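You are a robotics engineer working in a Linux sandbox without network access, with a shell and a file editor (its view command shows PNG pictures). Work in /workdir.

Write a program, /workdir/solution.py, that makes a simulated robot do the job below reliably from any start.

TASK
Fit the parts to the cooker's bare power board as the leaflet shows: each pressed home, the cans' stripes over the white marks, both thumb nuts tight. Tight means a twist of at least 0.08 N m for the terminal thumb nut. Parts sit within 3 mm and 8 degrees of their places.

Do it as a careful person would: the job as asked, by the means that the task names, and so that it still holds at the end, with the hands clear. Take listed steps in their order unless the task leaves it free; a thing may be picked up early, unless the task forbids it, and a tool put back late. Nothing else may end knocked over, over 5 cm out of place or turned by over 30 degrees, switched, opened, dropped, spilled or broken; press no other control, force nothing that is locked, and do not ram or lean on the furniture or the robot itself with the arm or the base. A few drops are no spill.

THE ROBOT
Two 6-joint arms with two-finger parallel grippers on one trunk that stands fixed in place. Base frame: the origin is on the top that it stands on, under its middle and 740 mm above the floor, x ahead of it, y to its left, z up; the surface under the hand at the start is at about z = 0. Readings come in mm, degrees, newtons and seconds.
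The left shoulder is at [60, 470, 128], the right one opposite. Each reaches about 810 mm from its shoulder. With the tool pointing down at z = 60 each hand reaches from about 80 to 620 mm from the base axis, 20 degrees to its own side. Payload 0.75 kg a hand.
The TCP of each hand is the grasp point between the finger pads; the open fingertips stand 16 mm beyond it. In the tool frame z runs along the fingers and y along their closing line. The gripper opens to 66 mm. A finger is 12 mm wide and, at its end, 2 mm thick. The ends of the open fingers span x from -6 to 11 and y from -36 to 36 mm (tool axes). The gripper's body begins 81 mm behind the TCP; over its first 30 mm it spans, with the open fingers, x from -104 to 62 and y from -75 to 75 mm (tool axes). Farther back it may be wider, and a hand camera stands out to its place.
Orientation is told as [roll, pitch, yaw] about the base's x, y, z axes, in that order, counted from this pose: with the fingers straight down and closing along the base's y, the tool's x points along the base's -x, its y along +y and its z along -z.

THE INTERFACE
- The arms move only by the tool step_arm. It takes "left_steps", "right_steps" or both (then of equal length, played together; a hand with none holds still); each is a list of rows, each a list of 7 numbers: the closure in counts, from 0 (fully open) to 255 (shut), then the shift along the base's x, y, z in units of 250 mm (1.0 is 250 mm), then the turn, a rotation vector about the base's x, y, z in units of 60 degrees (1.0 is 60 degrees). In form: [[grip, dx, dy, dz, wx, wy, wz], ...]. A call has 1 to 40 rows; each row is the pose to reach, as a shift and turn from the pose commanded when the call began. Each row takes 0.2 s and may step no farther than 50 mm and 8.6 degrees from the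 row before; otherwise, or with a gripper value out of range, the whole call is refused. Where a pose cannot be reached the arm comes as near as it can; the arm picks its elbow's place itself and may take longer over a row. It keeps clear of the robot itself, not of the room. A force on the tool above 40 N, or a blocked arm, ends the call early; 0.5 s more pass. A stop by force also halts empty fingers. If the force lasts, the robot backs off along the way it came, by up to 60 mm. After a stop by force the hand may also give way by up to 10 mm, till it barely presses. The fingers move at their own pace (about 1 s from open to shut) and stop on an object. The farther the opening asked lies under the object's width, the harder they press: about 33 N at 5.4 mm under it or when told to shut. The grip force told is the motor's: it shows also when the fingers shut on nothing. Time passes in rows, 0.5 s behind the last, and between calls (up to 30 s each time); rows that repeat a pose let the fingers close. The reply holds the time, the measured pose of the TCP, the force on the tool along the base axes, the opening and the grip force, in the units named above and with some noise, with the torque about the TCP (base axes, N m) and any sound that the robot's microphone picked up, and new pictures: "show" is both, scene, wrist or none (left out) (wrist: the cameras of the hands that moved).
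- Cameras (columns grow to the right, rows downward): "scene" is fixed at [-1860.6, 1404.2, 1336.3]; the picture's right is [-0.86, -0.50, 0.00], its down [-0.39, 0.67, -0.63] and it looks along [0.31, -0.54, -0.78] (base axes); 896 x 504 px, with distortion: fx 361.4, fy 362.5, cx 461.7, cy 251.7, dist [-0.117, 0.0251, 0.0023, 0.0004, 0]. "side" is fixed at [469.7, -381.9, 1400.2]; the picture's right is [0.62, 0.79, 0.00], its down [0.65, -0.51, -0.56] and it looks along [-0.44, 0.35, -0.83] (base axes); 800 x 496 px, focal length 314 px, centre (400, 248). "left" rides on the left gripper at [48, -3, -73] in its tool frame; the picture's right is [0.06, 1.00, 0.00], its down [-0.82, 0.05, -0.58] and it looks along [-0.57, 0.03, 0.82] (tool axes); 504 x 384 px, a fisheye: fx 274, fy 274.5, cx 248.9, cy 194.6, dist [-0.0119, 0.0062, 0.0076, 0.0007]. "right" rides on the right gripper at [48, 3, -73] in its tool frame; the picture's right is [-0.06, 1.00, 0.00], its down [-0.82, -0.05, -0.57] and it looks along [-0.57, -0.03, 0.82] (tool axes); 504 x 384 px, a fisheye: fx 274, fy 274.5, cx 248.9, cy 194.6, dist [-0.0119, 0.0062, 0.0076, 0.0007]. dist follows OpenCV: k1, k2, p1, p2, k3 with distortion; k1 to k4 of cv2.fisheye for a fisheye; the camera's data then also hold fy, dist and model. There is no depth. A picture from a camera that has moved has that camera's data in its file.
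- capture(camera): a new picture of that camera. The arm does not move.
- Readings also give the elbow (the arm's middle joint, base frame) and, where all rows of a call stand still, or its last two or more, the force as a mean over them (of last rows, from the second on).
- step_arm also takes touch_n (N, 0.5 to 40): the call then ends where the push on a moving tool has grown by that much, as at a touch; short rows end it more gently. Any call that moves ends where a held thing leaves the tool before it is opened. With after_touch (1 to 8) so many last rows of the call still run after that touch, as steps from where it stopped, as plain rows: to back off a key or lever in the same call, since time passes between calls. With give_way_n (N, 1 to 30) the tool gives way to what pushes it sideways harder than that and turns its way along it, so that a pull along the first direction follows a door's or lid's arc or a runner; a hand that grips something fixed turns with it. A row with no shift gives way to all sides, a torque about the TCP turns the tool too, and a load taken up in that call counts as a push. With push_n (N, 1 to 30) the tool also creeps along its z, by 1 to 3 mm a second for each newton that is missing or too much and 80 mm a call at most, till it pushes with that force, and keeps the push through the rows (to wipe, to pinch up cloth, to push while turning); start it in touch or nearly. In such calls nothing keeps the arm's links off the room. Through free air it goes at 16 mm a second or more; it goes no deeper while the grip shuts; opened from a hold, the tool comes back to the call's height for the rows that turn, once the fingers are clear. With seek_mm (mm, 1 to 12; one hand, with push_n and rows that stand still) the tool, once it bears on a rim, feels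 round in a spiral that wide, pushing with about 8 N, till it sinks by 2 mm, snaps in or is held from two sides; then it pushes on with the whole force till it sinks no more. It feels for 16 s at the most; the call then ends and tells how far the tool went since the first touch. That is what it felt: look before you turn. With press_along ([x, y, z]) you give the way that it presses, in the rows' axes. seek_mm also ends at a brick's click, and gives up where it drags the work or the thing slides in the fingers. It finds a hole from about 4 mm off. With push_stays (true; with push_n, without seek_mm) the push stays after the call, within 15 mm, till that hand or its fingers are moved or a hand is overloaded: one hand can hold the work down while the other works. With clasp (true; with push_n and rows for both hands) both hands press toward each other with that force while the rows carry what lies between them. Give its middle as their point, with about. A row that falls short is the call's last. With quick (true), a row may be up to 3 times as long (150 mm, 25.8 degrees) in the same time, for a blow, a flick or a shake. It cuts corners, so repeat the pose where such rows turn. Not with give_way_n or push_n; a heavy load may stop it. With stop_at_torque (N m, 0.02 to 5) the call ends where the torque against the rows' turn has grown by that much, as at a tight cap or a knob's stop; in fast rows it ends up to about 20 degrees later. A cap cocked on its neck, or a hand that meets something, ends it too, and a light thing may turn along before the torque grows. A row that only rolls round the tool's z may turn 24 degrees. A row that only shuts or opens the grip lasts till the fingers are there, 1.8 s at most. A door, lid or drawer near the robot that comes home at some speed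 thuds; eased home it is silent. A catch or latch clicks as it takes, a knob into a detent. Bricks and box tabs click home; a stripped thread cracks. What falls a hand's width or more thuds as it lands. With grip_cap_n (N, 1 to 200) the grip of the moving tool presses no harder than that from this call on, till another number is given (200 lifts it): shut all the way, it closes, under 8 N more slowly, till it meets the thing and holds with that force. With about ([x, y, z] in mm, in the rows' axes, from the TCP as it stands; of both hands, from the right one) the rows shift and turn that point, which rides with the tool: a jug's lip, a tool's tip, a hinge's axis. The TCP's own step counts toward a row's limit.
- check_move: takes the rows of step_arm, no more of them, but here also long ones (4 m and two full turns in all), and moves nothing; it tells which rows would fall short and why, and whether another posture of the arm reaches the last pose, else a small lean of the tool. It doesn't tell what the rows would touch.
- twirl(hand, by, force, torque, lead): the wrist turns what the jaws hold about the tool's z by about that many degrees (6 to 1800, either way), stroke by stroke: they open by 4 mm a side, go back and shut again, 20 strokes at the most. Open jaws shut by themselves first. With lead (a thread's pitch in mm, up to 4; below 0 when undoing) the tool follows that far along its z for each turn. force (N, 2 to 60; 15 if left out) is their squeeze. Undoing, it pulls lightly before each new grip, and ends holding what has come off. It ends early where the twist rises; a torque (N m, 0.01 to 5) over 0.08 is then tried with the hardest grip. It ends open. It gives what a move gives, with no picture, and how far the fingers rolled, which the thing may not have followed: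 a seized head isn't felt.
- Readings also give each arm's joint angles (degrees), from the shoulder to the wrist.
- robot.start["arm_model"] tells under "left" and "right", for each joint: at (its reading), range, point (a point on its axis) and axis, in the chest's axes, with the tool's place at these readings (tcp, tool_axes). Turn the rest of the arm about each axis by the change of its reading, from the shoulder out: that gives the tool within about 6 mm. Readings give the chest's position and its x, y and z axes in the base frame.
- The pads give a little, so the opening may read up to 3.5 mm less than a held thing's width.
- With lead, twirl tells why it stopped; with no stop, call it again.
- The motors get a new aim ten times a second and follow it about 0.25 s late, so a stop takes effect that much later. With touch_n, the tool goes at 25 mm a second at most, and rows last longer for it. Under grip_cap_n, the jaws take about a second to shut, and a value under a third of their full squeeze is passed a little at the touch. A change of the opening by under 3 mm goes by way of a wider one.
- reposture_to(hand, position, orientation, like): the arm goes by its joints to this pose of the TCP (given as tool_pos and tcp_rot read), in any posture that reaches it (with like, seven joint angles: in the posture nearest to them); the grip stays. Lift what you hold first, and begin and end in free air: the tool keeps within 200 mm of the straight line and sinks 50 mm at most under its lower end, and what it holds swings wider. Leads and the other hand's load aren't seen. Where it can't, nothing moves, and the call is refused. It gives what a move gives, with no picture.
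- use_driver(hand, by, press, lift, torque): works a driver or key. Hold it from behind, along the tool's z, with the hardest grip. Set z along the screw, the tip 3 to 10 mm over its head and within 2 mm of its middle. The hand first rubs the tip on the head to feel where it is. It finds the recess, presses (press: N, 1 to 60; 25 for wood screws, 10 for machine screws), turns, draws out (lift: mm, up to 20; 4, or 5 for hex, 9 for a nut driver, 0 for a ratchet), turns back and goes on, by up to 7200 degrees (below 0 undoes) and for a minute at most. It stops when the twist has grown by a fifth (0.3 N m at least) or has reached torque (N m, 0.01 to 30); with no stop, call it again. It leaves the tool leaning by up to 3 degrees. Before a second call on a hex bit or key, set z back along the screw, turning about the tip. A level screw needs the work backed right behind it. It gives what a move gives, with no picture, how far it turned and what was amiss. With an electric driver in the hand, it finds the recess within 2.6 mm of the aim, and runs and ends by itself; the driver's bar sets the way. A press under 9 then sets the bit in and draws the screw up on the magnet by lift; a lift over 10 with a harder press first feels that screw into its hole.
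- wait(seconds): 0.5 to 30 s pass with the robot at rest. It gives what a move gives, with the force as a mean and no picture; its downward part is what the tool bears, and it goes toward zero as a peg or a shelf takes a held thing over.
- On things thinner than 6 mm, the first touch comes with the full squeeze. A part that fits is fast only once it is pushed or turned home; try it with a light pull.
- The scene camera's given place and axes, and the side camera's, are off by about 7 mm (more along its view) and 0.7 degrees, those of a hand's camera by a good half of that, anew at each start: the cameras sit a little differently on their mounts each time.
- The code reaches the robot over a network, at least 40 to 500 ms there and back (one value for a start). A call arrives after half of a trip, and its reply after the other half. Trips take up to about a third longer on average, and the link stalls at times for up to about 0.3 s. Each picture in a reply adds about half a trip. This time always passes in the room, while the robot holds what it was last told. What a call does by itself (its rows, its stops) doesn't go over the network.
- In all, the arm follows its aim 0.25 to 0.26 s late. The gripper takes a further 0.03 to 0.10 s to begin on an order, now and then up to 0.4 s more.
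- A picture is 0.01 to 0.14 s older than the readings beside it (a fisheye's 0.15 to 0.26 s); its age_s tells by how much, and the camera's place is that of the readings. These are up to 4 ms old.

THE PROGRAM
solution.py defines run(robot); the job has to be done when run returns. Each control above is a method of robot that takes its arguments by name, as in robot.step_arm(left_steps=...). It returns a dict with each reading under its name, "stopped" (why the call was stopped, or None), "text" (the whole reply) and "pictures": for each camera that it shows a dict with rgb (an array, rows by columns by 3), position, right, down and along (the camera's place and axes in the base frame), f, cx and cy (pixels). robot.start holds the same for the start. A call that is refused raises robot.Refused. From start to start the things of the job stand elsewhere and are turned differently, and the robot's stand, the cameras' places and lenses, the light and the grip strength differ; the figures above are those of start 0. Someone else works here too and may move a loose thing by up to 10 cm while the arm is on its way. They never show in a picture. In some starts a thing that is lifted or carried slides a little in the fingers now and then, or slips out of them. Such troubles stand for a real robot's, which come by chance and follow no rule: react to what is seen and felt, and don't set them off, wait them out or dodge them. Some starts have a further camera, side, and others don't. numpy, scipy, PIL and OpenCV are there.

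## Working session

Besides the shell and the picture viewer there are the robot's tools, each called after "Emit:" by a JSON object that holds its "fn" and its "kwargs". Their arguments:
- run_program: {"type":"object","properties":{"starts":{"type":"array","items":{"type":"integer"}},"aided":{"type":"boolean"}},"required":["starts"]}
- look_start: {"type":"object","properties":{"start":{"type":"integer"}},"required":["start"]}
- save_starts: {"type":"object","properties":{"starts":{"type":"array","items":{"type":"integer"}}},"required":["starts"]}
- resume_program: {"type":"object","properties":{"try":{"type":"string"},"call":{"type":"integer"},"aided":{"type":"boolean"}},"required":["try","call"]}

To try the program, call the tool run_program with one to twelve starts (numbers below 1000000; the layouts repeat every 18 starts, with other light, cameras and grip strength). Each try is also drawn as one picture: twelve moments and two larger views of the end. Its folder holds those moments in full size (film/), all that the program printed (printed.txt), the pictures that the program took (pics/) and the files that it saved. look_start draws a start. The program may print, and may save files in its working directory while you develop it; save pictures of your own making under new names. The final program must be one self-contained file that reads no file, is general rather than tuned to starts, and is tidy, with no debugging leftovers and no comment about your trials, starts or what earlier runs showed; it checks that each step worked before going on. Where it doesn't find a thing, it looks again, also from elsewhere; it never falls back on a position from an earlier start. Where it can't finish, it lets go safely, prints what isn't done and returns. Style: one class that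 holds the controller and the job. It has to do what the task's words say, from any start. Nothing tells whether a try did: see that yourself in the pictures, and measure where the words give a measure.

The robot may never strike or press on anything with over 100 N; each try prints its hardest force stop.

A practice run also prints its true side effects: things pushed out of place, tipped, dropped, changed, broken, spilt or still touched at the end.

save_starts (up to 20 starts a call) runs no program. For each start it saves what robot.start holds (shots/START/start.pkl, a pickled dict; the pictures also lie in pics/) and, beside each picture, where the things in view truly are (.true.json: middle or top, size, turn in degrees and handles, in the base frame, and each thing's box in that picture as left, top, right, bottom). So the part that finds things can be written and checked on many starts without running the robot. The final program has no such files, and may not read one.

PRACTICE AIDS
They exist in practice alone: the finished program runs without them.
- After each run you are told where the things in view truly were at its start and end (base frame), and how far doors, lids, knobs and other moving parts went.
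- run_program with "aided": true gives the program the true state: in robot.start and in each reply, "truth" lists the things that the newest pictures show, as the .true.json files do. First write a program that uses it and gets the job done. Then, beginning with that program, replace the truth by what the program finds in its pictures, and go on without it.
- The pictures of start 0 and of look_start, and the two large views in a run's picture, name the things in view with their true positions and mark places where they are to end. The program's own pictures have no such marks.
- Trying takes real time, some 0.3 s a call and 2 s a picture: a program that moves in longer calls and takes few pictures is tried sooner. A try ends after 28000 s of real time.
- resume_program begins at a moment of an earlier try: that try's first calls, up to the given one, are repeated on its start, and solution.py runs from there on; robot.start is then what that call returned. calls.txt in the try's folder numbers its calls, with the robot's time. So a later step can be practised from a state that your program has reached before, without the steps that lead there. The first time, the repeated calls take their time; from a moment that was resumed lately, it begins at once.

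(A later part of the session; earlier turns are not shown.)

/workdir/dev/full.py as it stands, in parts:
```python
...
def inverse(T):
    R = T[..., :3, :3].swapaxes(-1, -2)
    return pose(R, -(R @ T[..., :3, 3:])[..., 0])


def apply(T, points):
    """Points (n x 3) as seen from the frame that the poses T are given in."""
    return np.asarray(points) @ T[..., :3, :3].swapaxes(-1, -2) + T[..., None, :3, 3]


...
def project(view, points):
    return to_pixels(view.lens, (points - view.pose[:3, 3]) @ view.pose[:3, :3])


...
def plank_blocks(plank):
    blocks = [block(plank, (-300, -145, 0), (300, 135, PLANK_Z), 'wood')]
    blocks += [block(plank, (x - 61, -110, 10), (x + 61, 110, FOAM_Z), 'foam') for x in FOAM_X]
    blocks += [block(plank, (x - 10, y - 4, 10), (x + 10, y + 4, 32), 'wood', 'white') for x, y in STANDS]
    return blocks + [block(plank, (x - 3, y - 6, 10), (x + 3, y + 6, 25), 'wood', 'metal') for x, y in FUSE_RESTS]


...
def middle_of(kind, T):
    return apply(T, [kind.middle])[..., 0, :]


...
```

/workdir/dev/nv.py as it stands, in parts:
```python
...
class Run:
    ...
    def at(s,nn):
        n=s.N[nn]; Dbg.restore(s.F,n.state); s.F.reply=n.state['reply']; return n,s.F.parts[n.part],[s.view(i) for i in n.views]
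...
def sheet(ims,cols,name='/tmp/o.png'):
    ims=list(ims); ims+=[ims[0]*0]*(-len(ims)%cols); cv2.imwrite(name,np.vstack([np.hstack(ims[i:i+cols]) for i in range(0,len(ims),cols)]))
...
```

```bash
cd /workdir; cat src/25_hand.py src/40_grasps.py; sed -n '/^def links/,$p' src/10_geometry.py
```

```text
# ------------------------------------------------- the hand and its obstacles

# Cross-sections of a finger in the tool's frame: z, x from and to, and y from and to, counted from its pad.
FINGER = np.array([(16, -1.5, 8.5, 0, 1.5), (11, -4, 10, 0, 4), (5, -7, 11.5, 0.5, 7.5), (-2, -10.5, 13, 1, 11),
                   (-10, -14, 16, 2, 15), (-20, -18, 19, 3, 20), (-32, -22, 23, 4, 24), (-45, -27, 30, 5, 26),
                   (-58, -25, 25, 5, 26), (-75, -24, 24, 3, 28)])
PAD = np.array([3.5, 0, 12.5])
# The hand's body as boxes, each from its lowest to its highest corner.
HAND_BODY = [((-38, -75, -115), (35, 75, -78)), ((-104, -28, -160), (-38, 28, -90)),
             ((32, -18, -100), (62, 18, -66)), ((-35, -35, -230), (35, 35, -115))]
FAR = 30.0


def box_points(low, high, spacing):
    """Points all over the surface of a box."""
    axes = [np.linspace(a, b, int(np.ceil((b - a) / spacing)) + 1) for a, b in zip(low, high)]
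    points = np.stack(np.meshgrid(*axes), -1).reshape(-1, 3)
    return points[((points == low) | (points == high)).any(1)]


BODY_POINTS = np.vstack([box_points(low, high, 26) for low, high in HAND_BODY])


def finger_points(opening):
    """Points on the fingers, by finger and cross-section."""
    return np.array([[[(x, side * (opening / 2 + y), z) for x in np.linspace(x0, x1, 4) for y in ys]
                      for z, x0, x1, *ys in FINGER] for side in (-1, 1)])


def hand_shape(opening, load=()):
    """Points on the hand and on what it holds, with the room that each point needs."""
    points = np.vstack([BODY_POINTS, finger_points(opening).reshape(-1, 3), np.reshape(load, (-1, 3))])
    return Record(points=points, room=np.clip(-points[:, Z] / 20, 0, 4))


def free_pixels(view, opening):
    """Which pixels of a hand's picture are not hidden by its own fingers."""
    free = np.zeros(view.rgb.shape[:2], np.uint8)
    cv2.circle(free, view.lens.centre.astype(int).tolist(), 292, 1, -1)
    for finger in to_pixels(view.lens, apply(inverse(view.mount), finger_points(opening))):
        for pair in zip(finger, finger[1:]):
            cv2.fillConvexPoly(free, cv2.convexHull(np.vstack(pair).round().astype(np.int32)), 0)
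    return cv2.erode(free, np.ones((7, 7)), borderValue=0)


def block(frame, low, high, *paints):
    """A box between two corners in a frame, and the paints that it may show; any, if none is named."""
    points = box_points(low, high, 150)
    corners = apply(frame, points)
    return Record(into=inverse(frame @ pose(EYE, np.add(low, high) / 2)), half=np.subtract(high, low) / 2,
                  low=corners.min(0), high=corners.max(0), corners=corners, top=corners[points[:, Z] == high[Z]],
                  paints=sum(1 << PAINT[name] for name in set(paints or PAINTS)))


def box_distance(offsets, half):
    outside = abs(offsets) - half
    return norm(np.maximum(outside, 0)) + np.minimum(outside.max(-1), 0)


def distances(points, blocks):
    """From each point to the nearest obstacle, up to FAR; negative inside one."""
    flat = points.reshape(-1, 3)
    order = np.argsort(flat[:, Z])
    x, y, z = flat[order].T.copy()
    nearest = np.full(len(flat), FAR)
    lows, highs = np.reshape([(b.low, b.high) for b in blocks], (-1, 2, 3)).swapaxes(0, 1)
    close = ((lows - FAR < flat.max(0, initial=-1e9)) & (highs + FAR > flat.min(0, initial=1e9))).all(1)
    for b in compress(blocks, close):
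        end = np.searchsorted(z, b.high[Z] + FAR)
        near = order[:end][(x[:end] > b.low[X] - FAR) & (x[:end] < b.high[X] + FAR)
                           & (y[:end] > b.low[Y] - FAR) & (y[:end] < b.high[Y] + FAR)]
        nearest[near] = np.minimum(nearest[near], box_distance(apply(b.into, flat[near]), b.half))
    return nearest.reshape(points.shape[:-1])


def clearance(tools, shape, blocks):
    """The room that the hand has at each of some tool poses."""
    return (distances(apply(tools, shape.points), blocks) - shape.room).min(-1)


def hand_blocks(tool, opening):
    fingers = finger_points(opening)
    pieces = np.concatenate([fingers[:, 1:], fingers[:, :-1]], 2).reshape(-1, 2 * fingers.shape[2], 3)
    return [block(tool, low, high) for low, high in HAND_BODY + list(zip(pieces.min(1), pieces.max(1)))]


def back_blocks(plank, leaflet, half_width):
    """The wall behind the bench and the leaflet that leans before it."""
    return [block(plank, (-750, 370, 0), (750, 520, 750)), block(leaflet, (-half_width, 60, 0), (half_width, 195, 60)),
            block(leaflet @ pose(turn(X, 54)), (-half_width, 0, -1), (half_width, 330, 0)),
            block(leaflet @ pose(turn(X, 54)), (-half_width, 60, -80), (half_width, 330, 0))]


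def plank_blocks(plank):
    blocks = [block(plank, (-300, -145, 0), (300, 135, PLANK_Z), 'wood')]
    blocks += [block(plank, (x - 61, -110, 10), (x + 61, 110, FOAM_Z), 'foam') for x in FOAM_X]
    blocks += [block(plank, (x - 10, y - 4, 10), (x + 10, y + 4, 32), 'wood', 'white') for x, y in STANDS]
    return blocks + [block(plank, (x - 3, y - 6, 10), (x + 3, y + 6, 25), 'wood', 'metal') for x, y in FUSE_RESTS]


def board_blocks(board):
    blocks = [block(board, (-118, -83, 10), (118, 83, 18), 'slate', 'black')]
    blocks += [block(board, (-105, -70, 16), (105, 70, BOARD_Z), 'board', 'yellow', 'brass', 'white')]
    blocks += [block(board, (x - 6, y - 7, 16), (x + 6, y + 7, 45)) for x in (-106, 106) for y in (-63, 63)]
    blocks += [block(board, (x - 6.5, y - 6.5, 40), (x + 6.5, y + 6.5, POST_Z)) for x, y in POSTS]
    blocks += [block(board, (x - 2.5, y - 2.5, 50), (x + 2.5, y + 2.5, STUD_Z)) for x, y in POSTS]
    return blocks + [block(board, (x - 3, y - 5, 40), (x + 3, y + 5, 55)) for x, y in FUSE_CLIPS]


# -------------------------------------------------------------------- grasps

GRASP = [('pose', float, (4, 4)), ('width', float), ('square', bool), ('cost', float)]
HAND_OVER_COST = 10.0
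# Ways in which a part may have slid between the pads; the first is none.
SLIPS = np.array([shift(*PAD) @ pose(turn(Y, tilt), (0.8 * way, 0, 0.6 * way)) @ shift(*-PAD)
                  for tilt in (0, -14, 14) for way in (0, -3, 3, -6, 6)])
MEETINGS = np.vstack([pose(Rotation.random(2500, random_state=1).as_matrix(), p)
                      for p in product((200, 270), (-90, 0, 90), (160, 210))])


def hand_distance(points, opening):
    """How far points, given in a tool's frame, lie outside that hand."""
    x, y, z = np.moveaxis(points, -1, 0)
    x0, x1, y0, y1 = (np.interp(z, FINGER[::-1, 0], FINGER[::-1, i]) for i in range(1, 5))
    beyond_pad = abs(y) - opening / 2
    outside = np.stack([np.maximum(x0 - x, x - x1), np.maximum(y0 - beyond_pad, beyond_pad - y1), abs(z + 30) - 46], -1)
    nearest = norm(np.maximum(outside, 0)) + np.minimum(outside.max(-1), 0)
    behind = z < -40
    for low, high in HAND_BODY:
        outside = box_distance(points[behind] - np.add(low, high) / 2, np.subtract(high, low) / 2) - 5
        nearest[behind] = np.minimum(nearest[behind], outside)
    return nearest


def grasps_of(kind):
    """All grasps of a kind of part: the tool's pose in the part's frame, the width, and whether it is a square one."""
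    found = []
    for each in kind.grips:
        for yaw, tilt in product({None: range(0, 360, 15), X: (90, 270)}.get(each.axis, (0, 180)), range(0, 360, 15)):
            R = turn(X, 90 * (each.axis == Z)) @ turn(Z, yaw) @ turn(Y, tilt) @ DOWN
            found += [(pose(R, pad - R @ PAD), each.width, yaw % 45 == 0 and tilt % 45 == 0, 0) for pad in each.pads]
    grasps = np.rec.fromrecords(found, GRASP)
    room = hand_distance(apply(inverse(grasps.pose), kind.points), grasps.width[:, None] + 1).min(1)
    return grasps[room > 0]


def depth_of(kind, grasp):
    """How far the fingertips pass a part's nearest point on their way to a grasp."""
    return FINGER[0, 0] - apply(inverse(grasp.pose), kind.points)[:, Z].min()


def between_pads(kind, seen, before):
    """A part's pose in a tool's frame as the other arm sees it, less the shift that may be that arm's own error."""
    way = (middle_of(kind, seen) - middle_of(kind, before)) * (1, 0, 1)
    return centred(kind, seen[:3, :3], middle_of(kind, before) + unit(way) * max(norm(way) - 3, norm(way) / 4))


def held_pose(patches, part, tool):
    """The pose of a part in a tool's fingers: turned as was thought, unless another pose fits clearly better."""
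    kind, T = part.kind, tool @ part.in_hand

    def penalty(other):
        moved, turned = gap(kind, other, T)
        return max(moved - 3, 0) + min(turned / 8, 6 if part.sure else 1)

    def merit(other):
        return likeness(patches, kind, other)[0] - penalty(other)

    free = best_pose(patches, kind, tool @ SLIPS @ part.in_hand, penalty)[0]
    starts = [T, *centred(kind, (tool @ SLIPS[::5] @ part.in_hand)[:1 + 2 * part.slid, :3, :3], middle_of(kind, free))]
    kept = max((refine(patches, kind, start, doubt_of(5, (1.5, 2 + 3 * part.slid, 1.5), tool)) for start in starts), key=merit)
    seen = kept if merit(kept) > merit(free) - (0.2 if part.sure else 0.03) * abs(merit(free)) - 1 else free
    return seen if likeness(patches, kind, seen)[1] > STILL_THERE else T


def cheapest(grasps, costs, count):
    """The grasps of least cost, with their costs; those much like a cheaper one come last."""
    grasps = grasps[np.isfinite(costs)].copy()
    grasps.cost = costs[np.isfinite(costs)]
    chosen, handicap = [], grasps.cost.copy()
    for _ in range(min(count, len(grasps))):
        chosen.append(handicap.argmin())
        handicap += 0.7 * ((grasps.pose[:, :3, :3] * grasps.pose[chosen[-1], :3, :3]).sum((1, 2)) > 2.8)
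        handicap[chosen[-1]] = np.inf
    return grasps[chosen]


def tightness(room, least, ample):
    """The cost of having only so much room."""
    return np.where(room > least, 8 * np.clip((ample - room) / (ample - least), 0, 1) ** 2, np.inf)


def tilt_of(tools):
    """How many degrees the fingers point off straight down."""
    return np.degrees(np.arccos(np.clip(-tools[..., Z, Z], -1, 1)))


def room_to_grip(tools, openings, blocks):
    """The room of an open hand at tool poses and on its way to them; far from the fingertips, room counts for less."""
    room = np.full(len(tools), FAR)
    for opening, back in product(np.unique(openings), (0, 3, 8, 20, 35)):
        these, shape = (openings == opening) & (room > -5), hand_shape(opening)
        gaps = distances(apply(tools[these] @ shift(z=-back), shape.points), blocks)
        room[these] = np.minimum(room[these], (gaps / (1 + shape.room) ** np.sign(gaps)).min(-1))
    return room


def posture_costs(arm, tools, lift):
    """The cost of reaching tool poses, the stretch before them and the one above them."""
    q = backward(arm, np.array([tools, tools @ shift(z=-35), shift(z=lift) @ tools]))
    reached = within_limits(q, 2).all(0) & (abs(q - q[0]).max((0, 2)) < 35)
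    return np.where(reached, 2 * ~within_limits(q, 10).all(0) + (q[0, :, 3] / 60) ** 2 + 2 * (q[0, :, 2] > 152), np.inf)


def hand_over_costs(givers, takers):
    """For each pair of grasps of one part, the cost of passing it from the first to the second."""
    between = (inverse(givers.pose)[:, None] @ takers.pose).reshape(-1, 4, 4)
    widths = np.array(list(product(givers.width, takers.width))).reshape(-1, 2)
    room = np.where(between[:, Z, Z] < 0.15, FAR, -FAR)
    for back, stride, (moving, T) in product((0, 12), (5, 1), ((1, between), (0, inverse(between)))):
        for width in np.unique(widths[:, moving]):
            these = np.flatnonzero((widths[:, moving] == width) & (room > -1.5))
            points = np.vstack([BODY_POINTS[::4], finger_points(width + 6)[:, :, (0, 1, 6, 7)].reshape(-1, 3)]
                               + [finger_points(width)[:, :4].reshape(-1, 3)] * (back == 0))
            gaps = hand_distance(apply(T[these], points[::stride] - (0, 0, back)), widths[these, 1 - moving, None])
            room[these] = np.minimum(room[these], gaps.min(1))
    costs = HAND_OVER_COST + 2 * tightness(room, -1.5, 4) + 10 * np.maximum(0.3 - room, 0)
    costs += 4 * np.maximum(-between[:, Z, Z] - 0.6, 0)
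    return costs.reshape(len(givers), len(takers))


def links(arm, q):
    """Poses of the six links, each at its joint, and of the tool."""
    q = np.moveaxis(q * arm.sense, -1, 0)
    waist = turn(Z, q[0])
    upper = waist @ turn(Y, q[1])
    fore = upper @ turn(Y, q[2] - 90)
    rolled = fore @ turn(X, q[3])
    bent = rolled @ turn(Y, q[4])
    hand = bent @ turn(X, q[5])
    elbow = arm.shoulder + upper @ UPPER_ARM
    wrist = elbow + fore[..., X] * FOREARM
    return [pose(waist, arm.shoulder), pose(upper, arm.shoulder), pose(fore, elbow),
            pose(rolled, wrist), pose(bent, wrist), pose(hand, wrist),
            pose(hand @ WRIST_TO_TOOL, wrist + hand[..., X] * HAND)]


def forward(arm, q):
    return links(arm, q)[-1]


def backward(arm, T):
    """Joint angles for tool poses, the elbow up and the wrist not flipped; NaN where the arm is too short."""
    wrist = T[..., :3, 3] - T[..., :3, Z] * HAND - arm.shoulder
    upper, span = norm(UPPER_ARM), norm(wrist)
    span = np.where((span > 100) & (span < upper + FOREARM - 2), span, np.nan)
    rise = np.degrees(np.arcsin(wrist[..., Z] / span))
    lift = np.degrees(np.arccos((upper ** 2 + span ** 2 - FOREARM ** 2) / (2 * upper * span)))
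    dip = np.degrees(np.arccos((FOREARM ** 2 + span ** 2 - upper ** 2) / (2 * FOREARM * span))) - rise
    q0 = bearing(wrist)
    q1 = 90 - rise - lift - np.degrees(np.arctan2(UPPER_ARM[X], UPPER_ARM[Z]))
    M = (turn(Z, q0) @ turn(Y, dip)).swapaxes(-1, -2) @ T[..., :3, :3] @ WRIST_TO_TOOL.T
    q3 = np.degrees(np.arctan2(M[..., 1, 0], -M[..., 2, 0]))
    q4 = np.degrees(np.arccos(np.clip(M[..., 0, 0], -1, 1)))
    q5 = np.degrees(np.arctan2(M[..., 0, 1], M[..., 0, 2]))
    return np.stack([q0, q1, dip + 90 - q1, q3, q4, q5], -1) * arm.sense


def within_limits(q, margin=0):
    """Whether the joints are in their ranges, and the elbow does not stick out over the bench's end."""
    overhang = -np.sin(np.radians(q[..., 0])) * np.sin(np.radians(q[..., 1])) * UPPER_ARM[Z]
    return ((q > JOINT_MIN + margin) & (q < JOINT_MAX - margin)).all(-1) & (overhang < 115 - margin)


def jacobian(arm, q, point):
    """Motion of a point of the hand (mm; rows 0 to 2) and its turn for a degree of each joint."""
    frames = links(arm, q)[:6]
    axes = np.array([T[:3, axis] for T, axis in zip(frames, (Z, Y, Y, X, Y, X))]) * arm.sense[:, None]
    levers = point - np.array([T[:3, 3] for T in frames])
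    return np.vstack([np.radians(np.cross(axes, levers)).T, axes.T])


def weight_torques(arm, q):
    """Rough torques (N m) of the arm's own weight about its joints."""
    frames = links(arm, q)
    masses = ((1, 0.79, UPPER_ARM * 0.7), (2, 0.74, (186, 0, 0)), (4, 0.12, (47, 0, 0)), (5, 0.85, (105, 0, 18)))
    torques = np.zeros(np.shape(q))
    for link, mass, centre in masses:
        centre = apply(frames[link], [centre])[..., 0, :]
        for joint, axis in enumerate((Z, Y, Y, X, Y, X)[:link + 1]):
            a, lever = frames[joint][..., :3, axis], centre - frames[joint][..., :3, 3]
            torques[..., joint] += 0.00981 * mass * (a[..., Y] * lever[..., X] - a[..., X] * lever[..., Y])
    return torques * arm.sense


# -------------------------------------------------------------------- lenses

def distortion(lens, angle):
    k, a = lens.dist, angle * angle
    return 1 + a * (k[0] + a * (k[1] + a * (k[2] + a * k[3])))


def to_pixels(lens, points):
    """Pixels of points that are given in a fisheye camera's frame."""
    radius = np.hypot(points[..., X], points[..., Y]) + 1e-9
    angle = np.arctan2(radius, points[..., Z])
    return points[..., :2] * (angle * distortion(lens, angle) / radius)[..., None] * lens.focal + lens.centre


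def to_rays(lens, pixels):
    plane = (np.asarray(pixels) - lens.centre) / lens.focal
    angle = radius = norm(plane) + 1e-9
    for _ in range(5):
        angle = radius / distortion(lens, angle)
    return np.concatenate([plane * (np.sin(angle) / radius)[..., None], np.cos(angle)[..., None]], -1)


def project(view, points):
    return to_pixels(view.lens, (points - view.pose[:3, 3]) @ view.pose[:3, :3])


def on_level(view, pixels, z):
    """Where the rays of pixels meet the level z."""
    rays = to_rays(view.lens, pixels) @ view.pose[:3, :3].T
    return view.pose[:3, 3] + rays * (z - view.pose[Z, 3]) / np.minimum(rays[..., Z:], -0.05)


def sample(image, pixels):
    """An image's values at pixels of any shape, interpolated; zero outside."""
    flat = pixels.reshape(-1, 2).astype(np.float32)
    count = len(flat)
    flat = np.concatenate([flat, np.zeros((512 - count % 512, 2), np.float32)]).reshape(-1, 512, 2)
    values = cv2.remap(image, flat, None, cv2.INTER_LINEAR)
    return values.reshape((-1,) + image.shape[2:])[:count].reshape(pixels.shape[:-1] + image.shape[2:])
```

```bash
cd /workdir/dev; f=../runs/026_start74/log.txt; awk '/^n76 /,/^n79 /' $f | cut -c1-200 | head -24; awk '/^n704 /,/^n705 /' $f | cut -c1-200; awk '/^n709 /,/^n713 /' $f | cut -c1-200;  ./S 26:74 "blue can" 2 | cut -c1-200 | head -14; cat nv.py | head -60
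```

```text
n76 #164 chain RL 39.3 (w30 t165 p[24.0 0.0 5.0]) (w30 t0 p[-5.5 0.0 20.5]) picktilt 46 
  #165 534s l park/park/travel [333.4, 421.9, 209.6] [1.0, 0.2, -42.9] F [-1.1, 0.2, -2.4] op 66.0 0.1 quick=True 
  #166 536s r pick/close_on/set_opening [340.8, -418.1, 208.3] [1.2, -1.0, -64.0] F [1.6, 0.2, 0.7] op 43.7 0.1  
  #167 540s r close_on/go/travel [411.7, 85.9, 57.1] [46.4, 10.7, -55.6] F [-0.8, -1.8, -0.4] op 43.7 0.0 quick=True 
  view 121 right heat sink
n77 #167 pregrasp d[1.8 -0.5 4.5] r[0.5 -0.3 -0.2] TRUE[-3.0 2.2 3.9] tilt 137 share=0.50 opening=44.00
  #168 543s r pick/close_on/creep [422.1, 94.6, 47.5] [47.1, 10.9, -55.2] F [0.7, 0.5, -0.2] op 43.7 0.0  
  #169 545s r pick/close_on/creep/settle [421.8, 95.3, 47.5] [47.2, 10.9, -54.7] F [-3.6, -4.9, -2.0] op 43.7 0.0  
  #170 546s r pick/close_on/creep/settle [422.0, 94.2, 43.9] [46.9, 10.6, -54.9] F [-2.8, -5.8, -3.3] op 43.7 0.1  
  #171 548s r pick/close_on/creep/settle [422.4, 93.8, 41.9] [46.7, 10.7, -55.3] F [1.0, 1.8, -2.4] op 43.7 0.0  
  #172 550s r pick/close_on/creep/settle [423.0, 93.1, 41.7] [46.7, 10.4, -55.2] F [2.1, 3.5, -0.6] op 43.7 0.0  
  #173 552s r pick/close_on/creep [432.9, 103.2, 36.5] [47.4, 10.7, -55.2] F [2.5, 6.7, 0.7] op 43.7 0.0 touch_n=25 
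  #174 554s r pick/close_on/creep/settle [432.6, 103.6, 36.3] [47.5, 10.8, -55.1] F [1.1, 3.2, -0.2] op 43.7 0.0  
  #175 556s r pick/close_on/creep/settle [432.0, 103.2, 34.3] [47.1, 10.6, -54.8] F [-0.1, -0.4, 0.8] op 43.5 0.0  
  #176 557s r pick/close_on/creep/settle [432.5, 103.0, 34.7] [47.1, 10.6, -55.1] F [-0.5, -2.8, 0.7] op 43.7 0.0  
  #177 559s r pick/close_on/creep/settle [432.8, 103.3, 34.3] [47.2, 10.8, -55.1] F [5.0, 9.1, -1.4] op 43.5 0.1  
  #178 560s r pick/close_on/creep/settle [432.9, 103.2, 34.3] [47.3, 10.7, -55.2] F [0.9, 0.9, 0.3] op 43.7 0.0  
  #179 562s r pick/close_on/creep/settle [432.1, 103.6, 34.0] [47.1, 10.7, -54.7] F [-1.3, -4.9, -1.0] op 43.0 0.2  
  #180 564s r pick/close_on/creep/settle [432.5, 103.5, 34.3] [47.2, 10.9, -55.1] F [1.8, 3.5, -1.2] op 43.7 0.1  
  #181 566s r pick/close_on/creep/settle [432.2, 103.3, 33.9] [47.2, 10.5, -54.7] F [-0.5, -3.3, 0.9] op 43.2 0.1  
  #182 567s r pick/close_on/withdraw/set_opening [432.3, 103.5, 34.3] [47.2, 10.6, -54.8] F [-2.2, -3.3, -1.4] op 43.7 0.1  
  #183 570s r close_on/withdraw/slide [412.1, 85.6, 60.7] [47.2, 10.7, -54.6] F [3.3, 9.2, -2.2] op 43.7 0.1  
n78 #183 TROUBLE  why=the right hand missed the heat sink
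  #184 572s r back_off/slide [394.4, 68.1, 84.7] [47.2, 10.8, -54.7] F [-1.2, -3.7, -3.8] op 43.7 0.0  
n704 #1313 pregrasp d[-0.5 -0.3 -0.3] r[0.2 -0.4 -0.1] TRUE[0.9 0.2 -0.2] tilt 90 share=0.74 opening=17.50
  #1314 3053s l pick/close_on/creep [102.4, 161.3, 34.2] [17.1, 1.7, -96.9] F [0.4, -5.0, 0.3] op 17.9 0.1  
  #1315 3054s l pick/close_on/creep/settle [101.7, 162.5, 32.9] [16.9, 1.9, -97.1] F [-0.1, 3.5, -3.1] op 17.9 0.1  
  #1316 3057s l pick/close_on/creep [104.2, 160.4, 26.2] [16.9, 1.3, -96.9] F [-5.0, 0.4, 12.0] op 17.9 0.0 touch_n=25 
  #1317 3058s l pick/close_on/creep/settle [104.1, 160.4, 26.2] [17.0, 1.2, -96.9] F [-4.6, 1.4, 13.7] op 17.9 0.3  
  #1318 3060s l pick/close_on/creep/settle [104.1, 160.3, 26.2] [17.1, 1.2, -96.8] F [-4.0, 2.6, 11.2] op 18.2 0.1  
  #1319 3062s l pick/close_on/creep/settle [104.2, 160.4, 26.2] [16.9, 1.2, -97.0] F [-5.4, 4.9, 13.0] op 17.9 0.7  
  #1320 3063s l pick/close_on/creep/settle [104.2, 160.3, 26.2] [16.9, 1.2, -96.9] F [-4.3, -1.1, 13.9] op 17.9 0.3  
  #1321 3065s l pick/close_on/creep/settle [104.1, 160.4, 26.2] [17.0, 1.2, -97.3] F [-3.8, 5.2, 9.5] op 18.2 0.4  
  #1322 3066s l pick/close_on/creep/settle [104.2, 160.3, 26.2] [16.9, 1.1, -97.1] F [-3.7, 4.5, 11.8] op 17.9 0.1  
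  #1323 3068s l pick/close_on/creep/settle [104.2, 160.2, 26.2] [16.9, 1.1, -97.0] F [-4.1, 1.3, 12.7] op 17.9 0.0  
  #1324 3070s l pick/close_on/creep/settle [104.2, 160.2, 26.2] [17.0, 1.1, -97.0] F [-3.6, 3.9, 11.8] op 17.9 0.1  
  #1325 3071s l pick/close_on/withdraw/set_opening [104.2, 160.2, 26.3] [17.0, 1.1, -97.0] F [-3.7, 3.7, 11.3] op 17.9 0.7  
  #1326 3074s l close_on/withdraw/slide [93.6, 161.2, 63.5] [17.0, 1.1, -97.0] F [-0.3, -1.4, -1.3] op 17.9 0.0  
n705 #1326 TROUBLE  why=the left hand missed the blue can
n709 #1331 pregrasp d[-0.1 0.0 -0.4] r[-0.2 0.5 -0.0] TRUE[0.3 0.3 -1.1] tilt 90 share=0.76 opening=17.50
  #1332 3093s l pick/close_on/creep [95.7, 166.8, 32.2] [-33.3, -4.6, 84.9] F [-1.5, -4.1, -0.9] op 17.9 0.0  
  #1333 3096s l pick/close_on/creep [101.5, 167.2, 23.2] [-33.3, -4.4, 84.9] F [0.8, 5.3, 0.5] op 17.9 0.5 touch_n=25 
  #1334 3097s l pick/close_on/creep/settle [101.6, 167.2, 23.2] [-33.3, -4.4, 84.8] F [0.2, 4.5, -0.7] op 17.9 0.1  
  #1335 3099s l pick/close_on/creep/settle [101.6, 167.2, 23.2] [-33.3, -4.5, 84.9] F [-0.1, 4.6, -1.0] op 17.9 0.1  
  #1336 3101s l pick/close_on/creep/settle [101.5, 167.2, 23.2] [-33.3, -4.5, 84.9] F [0.8, 4.6, -0.3] op 17.9 0.3  
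  #1337 3102s l pick/close_on/creep/settle [101.5, 167.2, 23.2] [-33.2, -4.6, 85.0] F [0.7, 4.5, -0.7] op 17.9 0.7  
  #1338 3104s l pick/close_on/creep/settle [101.5, 167.1, 23.1] [-33.2, -4.4, 85.2] F [-2.3, 2.0, 3.1] op 18.2 0.8  
  #1339 3105s l pick/close_on/creep/settle [101.5, 167.1, 23.1] [-33.3, -4.4, 85.1] F [-2.1, 2.1, 1.3] op 17.9 0.7  
  #1340 3107s l pick/close_on/creep/settle [101.5, 167.0, 23.1] [-33.3, -4.4, 85.1] F [-0.6, 5.4, 1.3] op 17.9 0.6  
  #1341 3109s l pick/close_on/creep/settle [101.5, 167.0, 23.1] [-33.3, -4.5, 85.1] F [-1.5, 1.7, 2.3] op 17.9 0.4  
  #1342 3110s l pick/close_on/take/set_opening [102.5, 166.6, 23.5] [-33.4, -4.4, 85.1] F [-3.2, -6.0, 3.7] op 10.8 33.5  
n710 #1342 take  off=[-0.3 -0.3 -2.0] opening=10.80 width=12.50
  #1343 3112s l pick/lift/slide [103.1, 168.1, 37.9] [-33.4, -4.6, 84.9] F [0.9, -0.3, -9.2] op 10.8 32.9  
  #1344 3114s l pick/lift/slide [103.0, 169.1, 67.1] [-33.2, -4.7, 85.0] F [-1.1, 1.1, -1.7] op 10.8 33.1  
  view 362 left blue can
n711 #1344 feel d[0.2 -0.1 0.4] r[-0.4 -0.5 5.2] TRUE[0.8 0.7 -1.0] tilt 90 best=0 score=42.39 share=0.68
n712 #1344 chain LR 10.5 (w12 t89 p[-1.6 1.7 2.8]) (w12 t0 p[0.0 0.0 16.5]) 
  #1345 3118s l examine/<genexpr>/travel [144.7, 141.1, 89.0] [-2.0, -1.1, -103.6] F [-0.5, -0.7, -6.6] op 10.8 32.8 quick=True 
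  #1346 3123s l examine/<genexpr>/travel [269.9, 91.4, 210.3] [-9.6, 41.1, 60.5] F [-2.6, 2.4, -2.6] op 0.0 26.0 quick=True heard: thud | stopped in row 17 (left hand): the held thing left the tool; t
! #1346 l examine/<genexpr>/travel heard: thud | stopped in row 17 (left hand): the held thing left the tool; the commanded pose is now the measured one
  #1347 3124s l travel/relax/resync [270.0, 91.4, 210.4] [-9.6, 41.1, 60.4] F [-2.4, 1.5, -2.8] op 0.0 26.2  
n713 #1347 TROUBLE  why=the blue can left the fingers
n759 again d[-0.5 -1.6 0.1] r[0 0 4] T[3 0 -1] tilt 90 sc=103 sh=0.66
n761 chain RL 23.9 (w12 t105 p[0 0 4]) (w12 t0 p[0 0 16]) picktilt 23
n762 pregrasp d[0.3 -0.2 -0.1] r[0 0 0] T[3 0 -1] tilt 90 sh=0.61 opening=17.50
! r pick/close_on/creep the force on the tool changed by as much as was asked
n763 TROUBLE why=the right hand missed the blue can
n764 inspect at[109 -268 6] up[-1 0.1 0] T[2 0 0] tilt 90 sc=103 sh=0.70 lead=32.22
n766 chain RLR 30.9 (w12 t90 p[0 0 16]) (w12 t180 p[0 0 4]) (w12 t0 p[0 0 16]) picktilt 7
n767 pregrasp d[0.2 0.3 -0.1] r[0 0 0] T[2 0 0] tilt 90 sh=0.68 opening=20.50
! r pick/close_on/creep the force on the tool passed its limit at 49 N (the readings are from after the stop)
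n768 TROUBLE why=the right hand missed the blue can
n769 inspect at[108 -268 7] up[-1 0.1 0] T[3 0 -1] tilt 90 sc=97 sh=0.64 lead=26.62
n771 chain RL 34.4 (w12 t105 p[0 0 4]) (w12 t0 p[0 0 16]) picktilt 25
n772 pregrasp d[0.3 0.1 0.3] r[0 0 0] T[2 0 -1] tilt 90 sh=0.65 opening=17.50
! r pick/close_on/creep the force on the tool changed by as much as was asked
import os,sys; os.environ['OPENBLAS_NUM_THREADS']='1'
exec(compile(open('/workdir/dev/full.py').read(),'/workdir/dev/full.py','exec')); exec(compile(open('/workdir/dev/dbg.py').read(),'/workdir/dev/dbg.py','exec'))
import glob
RAW=False
class Run:
    def __init__(s,name):
        a,b=name.split(':'); s.dir=glob.glob(f'/workdir/runs/{int(a):03d}*_start{b}')[0]; f=open(s.dir+'/log.pkl','rb'); s.N={}; s.V={}; s.C=[None]; s.f=f; s.name=name
        while 1:
            at=f.tell()
            try: k,t,x=pickle.load(f)
            except Exception: break
            if k=='start': s.F=BoardFitter(Record(start=x))
            if k=='prep': s.F.__dict__.update(x)
            if k=='survey': s.survey=x
            if k=='note': s.N[x.nn]=x
            if k=='view': s.V[x['id']]=at
            if k=='call': s.C.append(x)
    def view(s,i):
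        s.f.seek(s.V[i]); v=Record(**pickle.load(s.f)[2]); v.free=np.unpackbits(v.free).reshape(384,504); v.arm=s.F.arms[v.arm=='right']; return v
    def at(s,nn):
        n=s.N[nn]; Dbg.restore(s.F,n.state); s.F.reply=n.state['reply']; return n,s.F.parts[n.part],[s.view(i) for i in n.views]
def tile(v,kind,Ts,size=220,reach=None,label=''):
    c=middle_of(kind,Ts[0]); r=reach or kind.radius*1.15+7; eye=v.pose[:3,3]; z=unit(c-eye); x=unit(np.cross(v.pose[:3,1],z)); A=np.c_[x,np.cross(z,x),z]; res=2*r/(size-1)
    im=sample(np.ascontiguousarray(v.rgb[...,::-1]),project(v,apply(pose(A,c),grid((r,r),res)))); im=np.uint8(255*(im/255.)**.75)
    for T,col in zip(Ts,((0,0,255),(255,255,0),(0,255,0))):
        if T is None or RAW: continue
        P=(apply(T,kind.outline.points[strokes_seen(Record(eye=eye),kind,T)])-eye)@A
        for u in (P[:,:2]/P[:,2:]*norm(c-eye)+r)/res: cv2.circle(im,np.int32(u*16).tolist(),10,col,-1,16,4)
    cv2.putText(im,label,(2,12),0,.4,(255,255,255),1); return im
def sheet(ims,cols,name='/tmp/o.png'):
    ims=list(ims); ims+=[ims[0]*0]*(-len(ims)%cols); cv2.imwrite(name,np.vstack([np.hstack(ims[i:i+cols]) for i in range(0,len(ims),cols)]))
if __name__=='__main__':
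    ims=[]; reach=None; size=220
    for a in sys.argv[1:]:
        if ':' in a: R=Run(a)
        elif a[0]=='r' and a!='raw': reach=float(a[1:]) or None
        elif a=='raw': RAW=True
        elif a=='fit': RAW=False
        elif a[0]=='s': size=int(a[1:])
        else:
            a,_,k=a.partition('.'); n,p,V=R.at(int(a)); ims+=[tile(v,p.kind,[n.T],size,reach=reach,label=f'{R.name} n{a} {n.what}') for i,v in enumerate(V) if not k or str(i) in k]
    sheet(ims,min(len(ims),1320//size))
```

```bash
cd /workdir/dev; timeout 100 python3 nv.py raw r45 s330 26:74 77 79 704 709 711; sed -n '/^KINDS/,$p' ../src/20_kit.py | cut -c1-200 | head -80
```

```text
KINDS = {kind.name: kind for kind in (
    kind_of('rectifier', [(48, 29.2)], *brick('black', 30, 5, 22), row(-12, -4, 4, 12), rests=[(175, 25, 32)]),
    kind_of('transistor', [(8, 29.2)], *brick('black', 16, 5, 22), row(-5.4, 0, 5.4), rests=[(235, -85, 32)]),
    kind_of('heat sink', [(30, 47)],
            [('fins', box((75.9, 19, 23.8), y=4.9)), ('metal', box((76, 30, 3))), ('metal', box((76, 3, 24), y=-13.5)),
             ('metal', box((76, 1.2, 24), y=14.4))],
            [grip(Y, 30, x=(-24, -5.5, 10, 24), z=(5, 12, 20.5)), grip(Z, 24, x=(-28, -18, -4, 10, 20, 31), y=(-9, 0, 9), z=(12,))],
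            row(-30, 22, y=5), either_way=False, ribs=[((-37, y, 23.9), (37, y, 23.9)) for y in (-4, 0.6, 5.2, 9.8)]),
    kind_of('clip', [(48, 30.85), (8, 30.85)], [('metal', box((12.5, 12, 0.7), 13.8)), *clip_leg(1), *clip_leg(-1)],
            [grip(Y, 12, z=(6, 13)), grip(X, 12.5, y=(-4, 4), z=(4,))],
            seat=53, entry=13, rests=[(x, y, 26.2) for x, y in STANDS], faint=True),
    kind_of('nut', POSTS, [('brass', drum([(16, 3), (16, 11)])), ('brass', drum([(10, 0), (10, 4)])),
                           ('copper', drum([(5.4, 4), (5.4, 11.05)]))], [grip(None, 16, z=(7,))], seat=POST_Z, entry=STUD_Z - POST_Z),
    kind_of('varistor', [(-28, -52)],
            [('blue', drum([(14.5, -2.6), (15.6, -1.5), (15.6, 1.5), (14.5, 2.6)], Y, 9.5)), ('blue', box((10, 4, 4)))],
            [grip(Y, 5, x=(-3.5, 0, 3.5), z=(6, 12)), grip(X, 16, z=(9.5,))], row(-3.75, 3.75), rests=[(-240, -30, 29.7)]),
    kind_of('fuse', [(-72, -52)],
            [('white', drum([(6.2, -10), (6.2, 10)], X, 3.2))] + [('metal', drum([(6.4, x), (6.4, x + 6)], X, 3.2)) for x in (-16, 10)],
            [grip(Y, 6.2, z=(2.2,))], seat=45.8, entry=10, rests=[(*np.mean(FUSE_RESTS, 0), 24.8)], faint=True),
    kind_of('transformer', [(6, -14)],
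            [('green', box((10, 14, 10.3), 4.2)), ('black', box((18.4, 16, 2.5))), ('black', box((19, 7, 15), 2))],
            [grip(X, 19, z=(4, 8.5, 13)), grip(Y, 14, z=(10.5,))], row(-6, 6, y=-5) + row(-6, 6, y=5)),
    kind_of('buzzer', [(43, -12)], [('black', drum([(14, 0), (14, 10)]))], [grip(None, 14, z=(2.5, 5, 7.5))], row(-3.8, 3.8)),
    kind_of('blue can', [(8, -50), (41, -50)], *can('navy', 12.5, 20), row(-2.5, 2.5), either_way=False),
    kind_of('brown can', [(-32, -20)], *can('brown', 16, 25), row(-3.75, 3.75), either_way=False),
    kind_of('yellow box', [(-78, -18)], *brick('yellow', 31, 13, 22), row(-13.5, 13.5)),
    kind_of('blue box', [(-45, 14)], *brick('blue', 36, 14, 25), row(-15, 15)),
    kind_of('black box', [(-45, 50)], *brick('black', 36, 17, 27), row(-15, 15)),
    kind_of('choke', [(-87, 32)], [('copper', drum(RING, X, 18.6, np.arange(0, 360, 15))), ('black', box((14, 26, 3)))],
            [grip(Y, 31, x=(-1.5, 1.5), z=(18.6,)), grip(X, 11.5, z=(28.5,)), grip(X, 11.5, y=(-10, 10), z=(18.6,)),
             grip(Z, 34.2, x=(-1.5, 1.5), z=(17.1,))], [(0, -9), (0, 9)]),
)}
SEARCH_ORDER = ['fuse', 'clip', 'varistor', 'rectifier', 'transistor', 'blue box', 'yellow box', 'choke', 'heat sink',
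                'brown can', 'black box', 'transformer', 'blue can', 'nut', 'buzzer']
```

View /tmp/o.png

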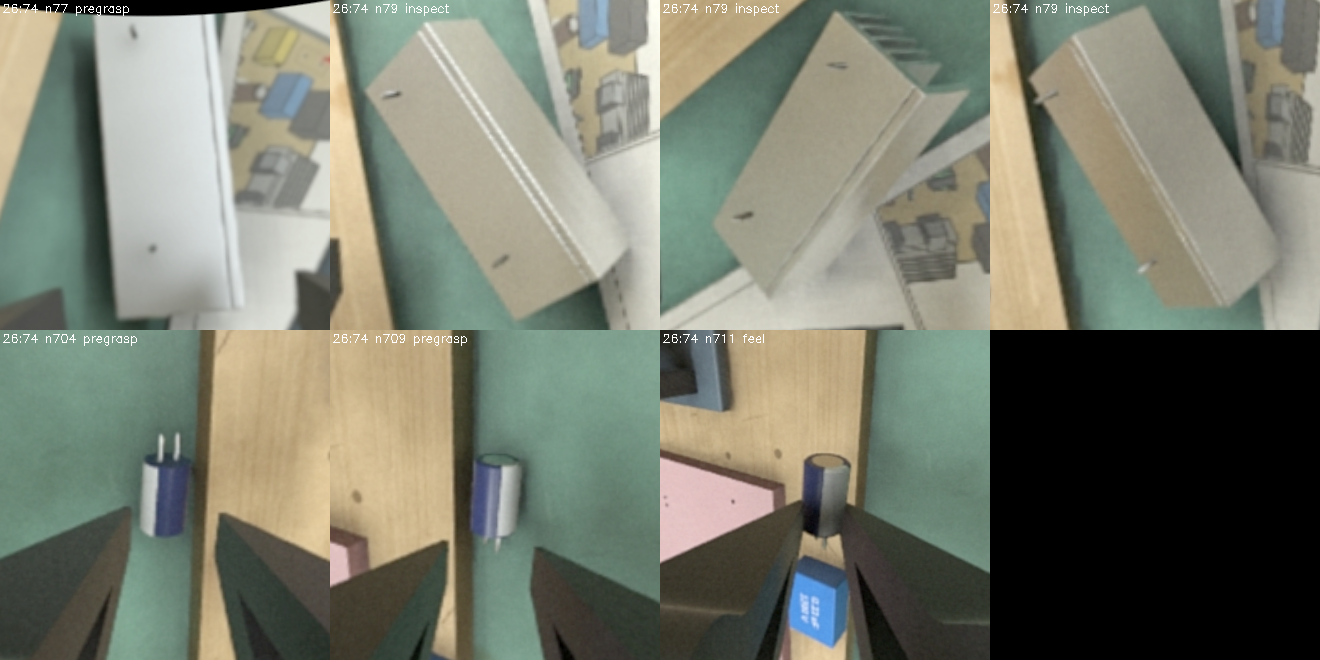

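```bash
cd /workdir/dev; f=../runs/026_start74/log.txt; awk '/^n762 /,/^n763 /' $f | cut -c1-180; awk '/^n767 /,/^n768 /' $f | cut -c1-180; cat > t_a.py <<'E'
from nv import *
R=Run('26:74'); ims=[]
for nn in (762,767,704):
    n,p,V=R.at(nn); ims.append(np.ascontiguousarray(V[0].rgb[...,::-1]))
    print(nn, (inverse(R.F.plank)@n.T)[:3,3], (inverse(R.F.plank)@n.T)[:3,2], (inverse(R.F.plank)@R.F.board)[:3,3])
    for b in plank_blocks(R.F.plank)[:3]:
        for z in (0,b.high[2]):
          P=np.array([[x,y,0] for x in np.linspace(-1,1,120) for y in (-1,1)])*b.half; P=apply(inverse(b.into),P); P[:,2]=z
          for u in project(V[0],P): cv2.circle(ims[-1],np.int32(u*16).tolist(),12,(0,0,255) if z else (0,255,0),-1,16,4)
sheet(ims,3,'/tmp/o2.png')
E
timeout 100 python3 t_a.py
```

```text
n762 #1439 pregrasp d[0.3 -0.2 -0.1] r[0.3 -0.0 0.0] TRUE[3.0 -0.0 -0.8] tilt 90 share=0.61 opening=17.50
  #1440 3359s r pick/close_on/creep [94.7, -250.1, 27.7] [-18.2, 13.5, 103.9] F [0.3, 0.0, -3.3] op 18.2 0.1  
  #1441 3361s r pick/close_on/creep/settle [94.4, -249.6, 27.8] [-18.1, 13.4, 103.7] F [1.0, 0.7, -1.2] op 18.2 0.1  
  #1442 3363s r pick/close_on/creep [96.5, -248.8, 21.2] [-18.2, 12.6, 103.7] F [0.0, 0.9, 2.5] op 18.2 0.4 touch_n=25 stopped in row 5 (right hand): the force on the tool changed 
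! #1442 r pick/close_on/creep stopped in row 5 (right hand): the force on the tool changed by as much as was asked; the commanded pose now lies on the row's line, as far along as t
  #1443 3364s l creep/relax/resync [335.3, 423.0, 209.7] [0.9, -0.3, -17.0] F [1.3, 0.2, 0.4] op 17.9 0.0  
  #1444 3365s r creep/relax/resync [96.6, -249.0, 21.4] [-18.2, 12.7, 103.8] F [0.6, -1.6, -3.8] op 18.2 0.1  
  #1445 3366s r pick/close_on/withdraw/set_opening [96.5, -248.9, 21.4] [-18.2, 12.7, 103.7] F [-0.6, 2.2, -2.9] op 18.2 0.0  
  #1446 3368s r close_on/withdraw/slide [83.0, -243.3, 57.3] [-18.2, 12.3, 103.7] F [0.6, -1.5, -0.7] op 18.2 0.2  
n763 #1446 TROUBLE  why=the right hand missed the blue can
n767 #1451 pregrasp d[0.2 0.3 -0.1] r[-0.2 0.1 -0.0] TRUE[2.0 -0.2 -0.1] tilt 90 share=0.68 opening=20.50
  #1452 3389s r pick/close_on/creep [115.6, -273.2, 29.0] [-6.6, 1.1, -71.9] F [1.2, 3.6, -3.5] op 20.0 0.1  
  #1453 3391s r pick/close_on/creep/settle [116.1, -272.4, 30.6] [-6.4, 1.5, -71.8] F [0.7, 0.5, 0.5] op 20.0 0.0  
  #1454 3392s r pick/close_on/creep [115.1, -271.8, 28.4] [-6.4, 1.7, -71.9] F [-2.0, -0.5, 4.0] op 23.0 0.0 touch_n=25 stopped in row 3 (right hand): the force on the tool passed 
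! #1454 r pick/close_on/creep stopped in row 3 (right hand): the force on the tool passed its limit at 49 N (the readings are from after the stop); the commanded pose is now the me
  #1455 3394s l creep/relax/resync [336.1, 422.8, 210.9] [1.1, -0.7, -17.1] F [1.1, -0.5, -0.8] op 17.9 0.1  
  #1456 3395s r creep/relax/resync [115.9, -272.5, 28.8] [-6.2, 1.3, -71.8] F [-0.2, 1.5, -2.2] op 19.3 0.1  
  #1457 3396s r pick/close_on/withdraw/set_opening [116.0, -272.5, 28.9] [-6.3, 1.4, -71.7] F [0.0, 1.8, -3.4] op 20.5 0.1  
  #1458 3399s r close_on/withdraw/slide [121.3, -271.0, 67.6] [-6.1, 1.5, -71.7] F [-0.3, 1.4, 1.3] op 20.5 0.0  
n768 #1458 TROUBLE  why=the right hand missed the blue can
762 [ 293.4 -154.9    6.6] [ 1.   0.3 -0. ] [0. 0. 0.]
767 [ 293.2 -154.     6. ] [ 1.   0.3 -0. ] [0. 0. 0.]
704 [-135.6 -155.1    6.1] [ 1.  -0.1 -0. ] [0. 0. 0.]
```

View /tmp/o2.png

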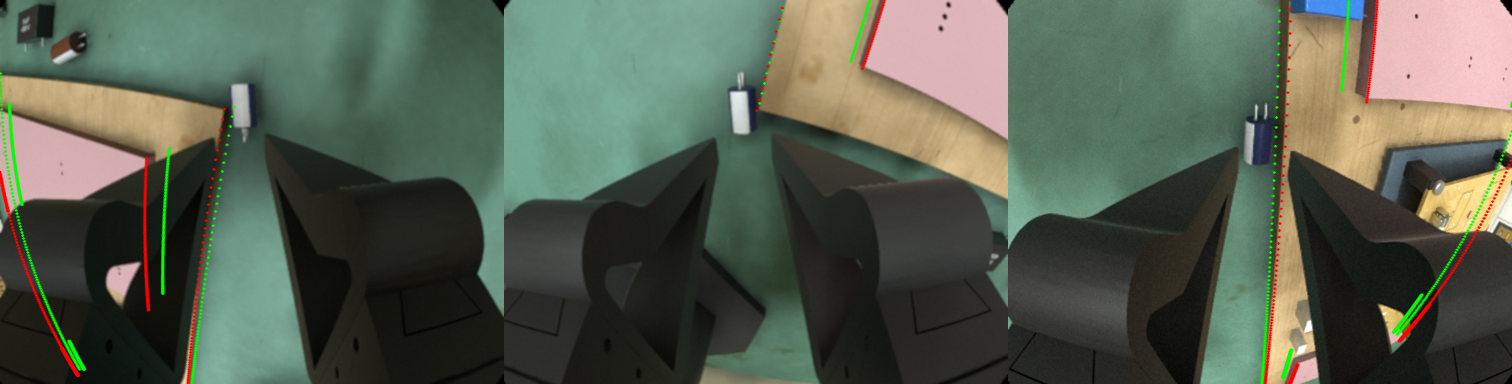

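```bash
cd /workdir/dev; cat > t_a.py <<'E'
from nv import *
R=Run('26:74'); ims=[]
for nn in (759,764):
    n,p,V=R.at(nn); ims+=[np.ascontiguousarray(v.rgb[...,::-1]) for v in V]
for p in R.F.parts: print(p.kind.name, p.pose is not None and middle_of(p.kind,p.pose),end='; ')
sheet(ims[:3],3,'/tmp/o2.png')
E
timeout 100 python3 t_a.py;  ./S 26:74 "blue can" 2 "chain|^!|take" | cut -c1-150
```

```text
rectifier [290.8 -14.3  53.2]; transistor [291.   25.7  53.2]; heat sink [434.  127.7  17.2]; clip [291.8 -15.4  57.7]; clip [ 387.  -335.7    9.5]; nut [269.4 -53.2  61.7]; nut [217.4 -52.9  61.7]; varistor [210.1  62.2  50.8]; fuse [210.3 106.2  49.2]; transformer [247.9  27.9  50.7]; buzzer [249.6  -9.1  47.2]; blue can [211.8  26.2  52.2]; blue can [ 108.6 -268.3    6.3]; brown can [ 242.4 -288.9    9.1]; yellow box [ 391.2 -162.5   19.3]; blue box [129.7 234.4  19.2]; black box [ 295.9 -310.3    9.3]; choke [392.4  28.8  18.1]; n761 chain RL 23.9 (w12 t105 p[0 0 4]) (w12 t0 p[0 0 16]) picktilt 23
! r pick/close_on/creep the force on the tool changed by as much as was asked
n766 chain RLR 30.9 (w12 t90 p[0 0 16]) (w12 t180 p[0 0 4]) (w12 t0 p[0 0 16]) picktilt 7
! r pick/close_on/creep the force on the tool passed its limit at 49 N (the readings are from after the stop)
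n771 chain RL 34.4 (w12 t105 p[0 0 4]) (w12 t0 p[0 0 16]) picktilt 25
! r pick/close_on/creep the force on the tool changed by as much as was asked
n776 chain RLR 36 (w12 t75 p[0 0 16]) (w12 t135 p[0 0 4]) (w12 t0 p[0 0 16]) picktilt 19
! r pick/close_on/creep the force on the tool changed by as much as was asked
n781 chain RL 34.8 (w12 t120 p[0 0 10]) (w12 t0 p[0 0 16]) picktilt 38
! r pick/close_on/creep the force on the tool changed by as much as was asked
n786 chain RL 45.1 (w12 t120 p[0 0 4]) (w12 t0 p[0 0 16]) picktilt 37
! r pick/close_on/creep the force on the tool changed by as much as was asked
n791 chain RLR 45.3 (w12 t60 p[0 0 16]) (w12 t135 p[0 0 4]) (w12 t0 p[0 0 16]) picktilt 36
! r pick/close_on/creep right hand out of reach, approached as far as the arm can: row 1 (row 1: the arm would meet the robot's bo
! r pick/close_on/creep right hand out of reach, approached as far as the arm can: row 1 (row 1: the arm would meet the robot's bo
n796 chain RL 47 (w12 t105 p[0 0 10]) (w12 t0 p[0 0 16]) picktilt 16
! r pick/close_on/creep the force on the tool changed by as much as was asked
n801 chain RL 48.4 (w12 t105 p[0 0 4]) (w12 t0 p[0 0 16]) picktilt 25
! r pick/close_on/creep the force on the tool changed by as much as was asked
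n806 chain RLR 49.4 (w12 t60 p[0 0 16]) (w12 t135 p[0 0 4]) (w12 t0 p[0 0 16]) picktilt 32
! r pick/close_on/creep the force on the tool changed by as much as was asked
n808 take off=[-0.2 0.5 -1.7] opening=11.00
n810 chain RLR 20.8 (w12 t58 p[-1 0 17]) (w12 t135 p[0 0 4]) (w12 t0 p[0 0 16])
n813 take off=[-0.4 0.3 0.1] opening=11.00
n815 chain LR 10.8 (w12 t135 p[0 0 3]) (w12 t0 p[0 0 16])
n818 take off=[0.4 -0.9 0.2] opening=11.00
n820 chain R 0.4 (w12 t2 p[0 0 17])
```

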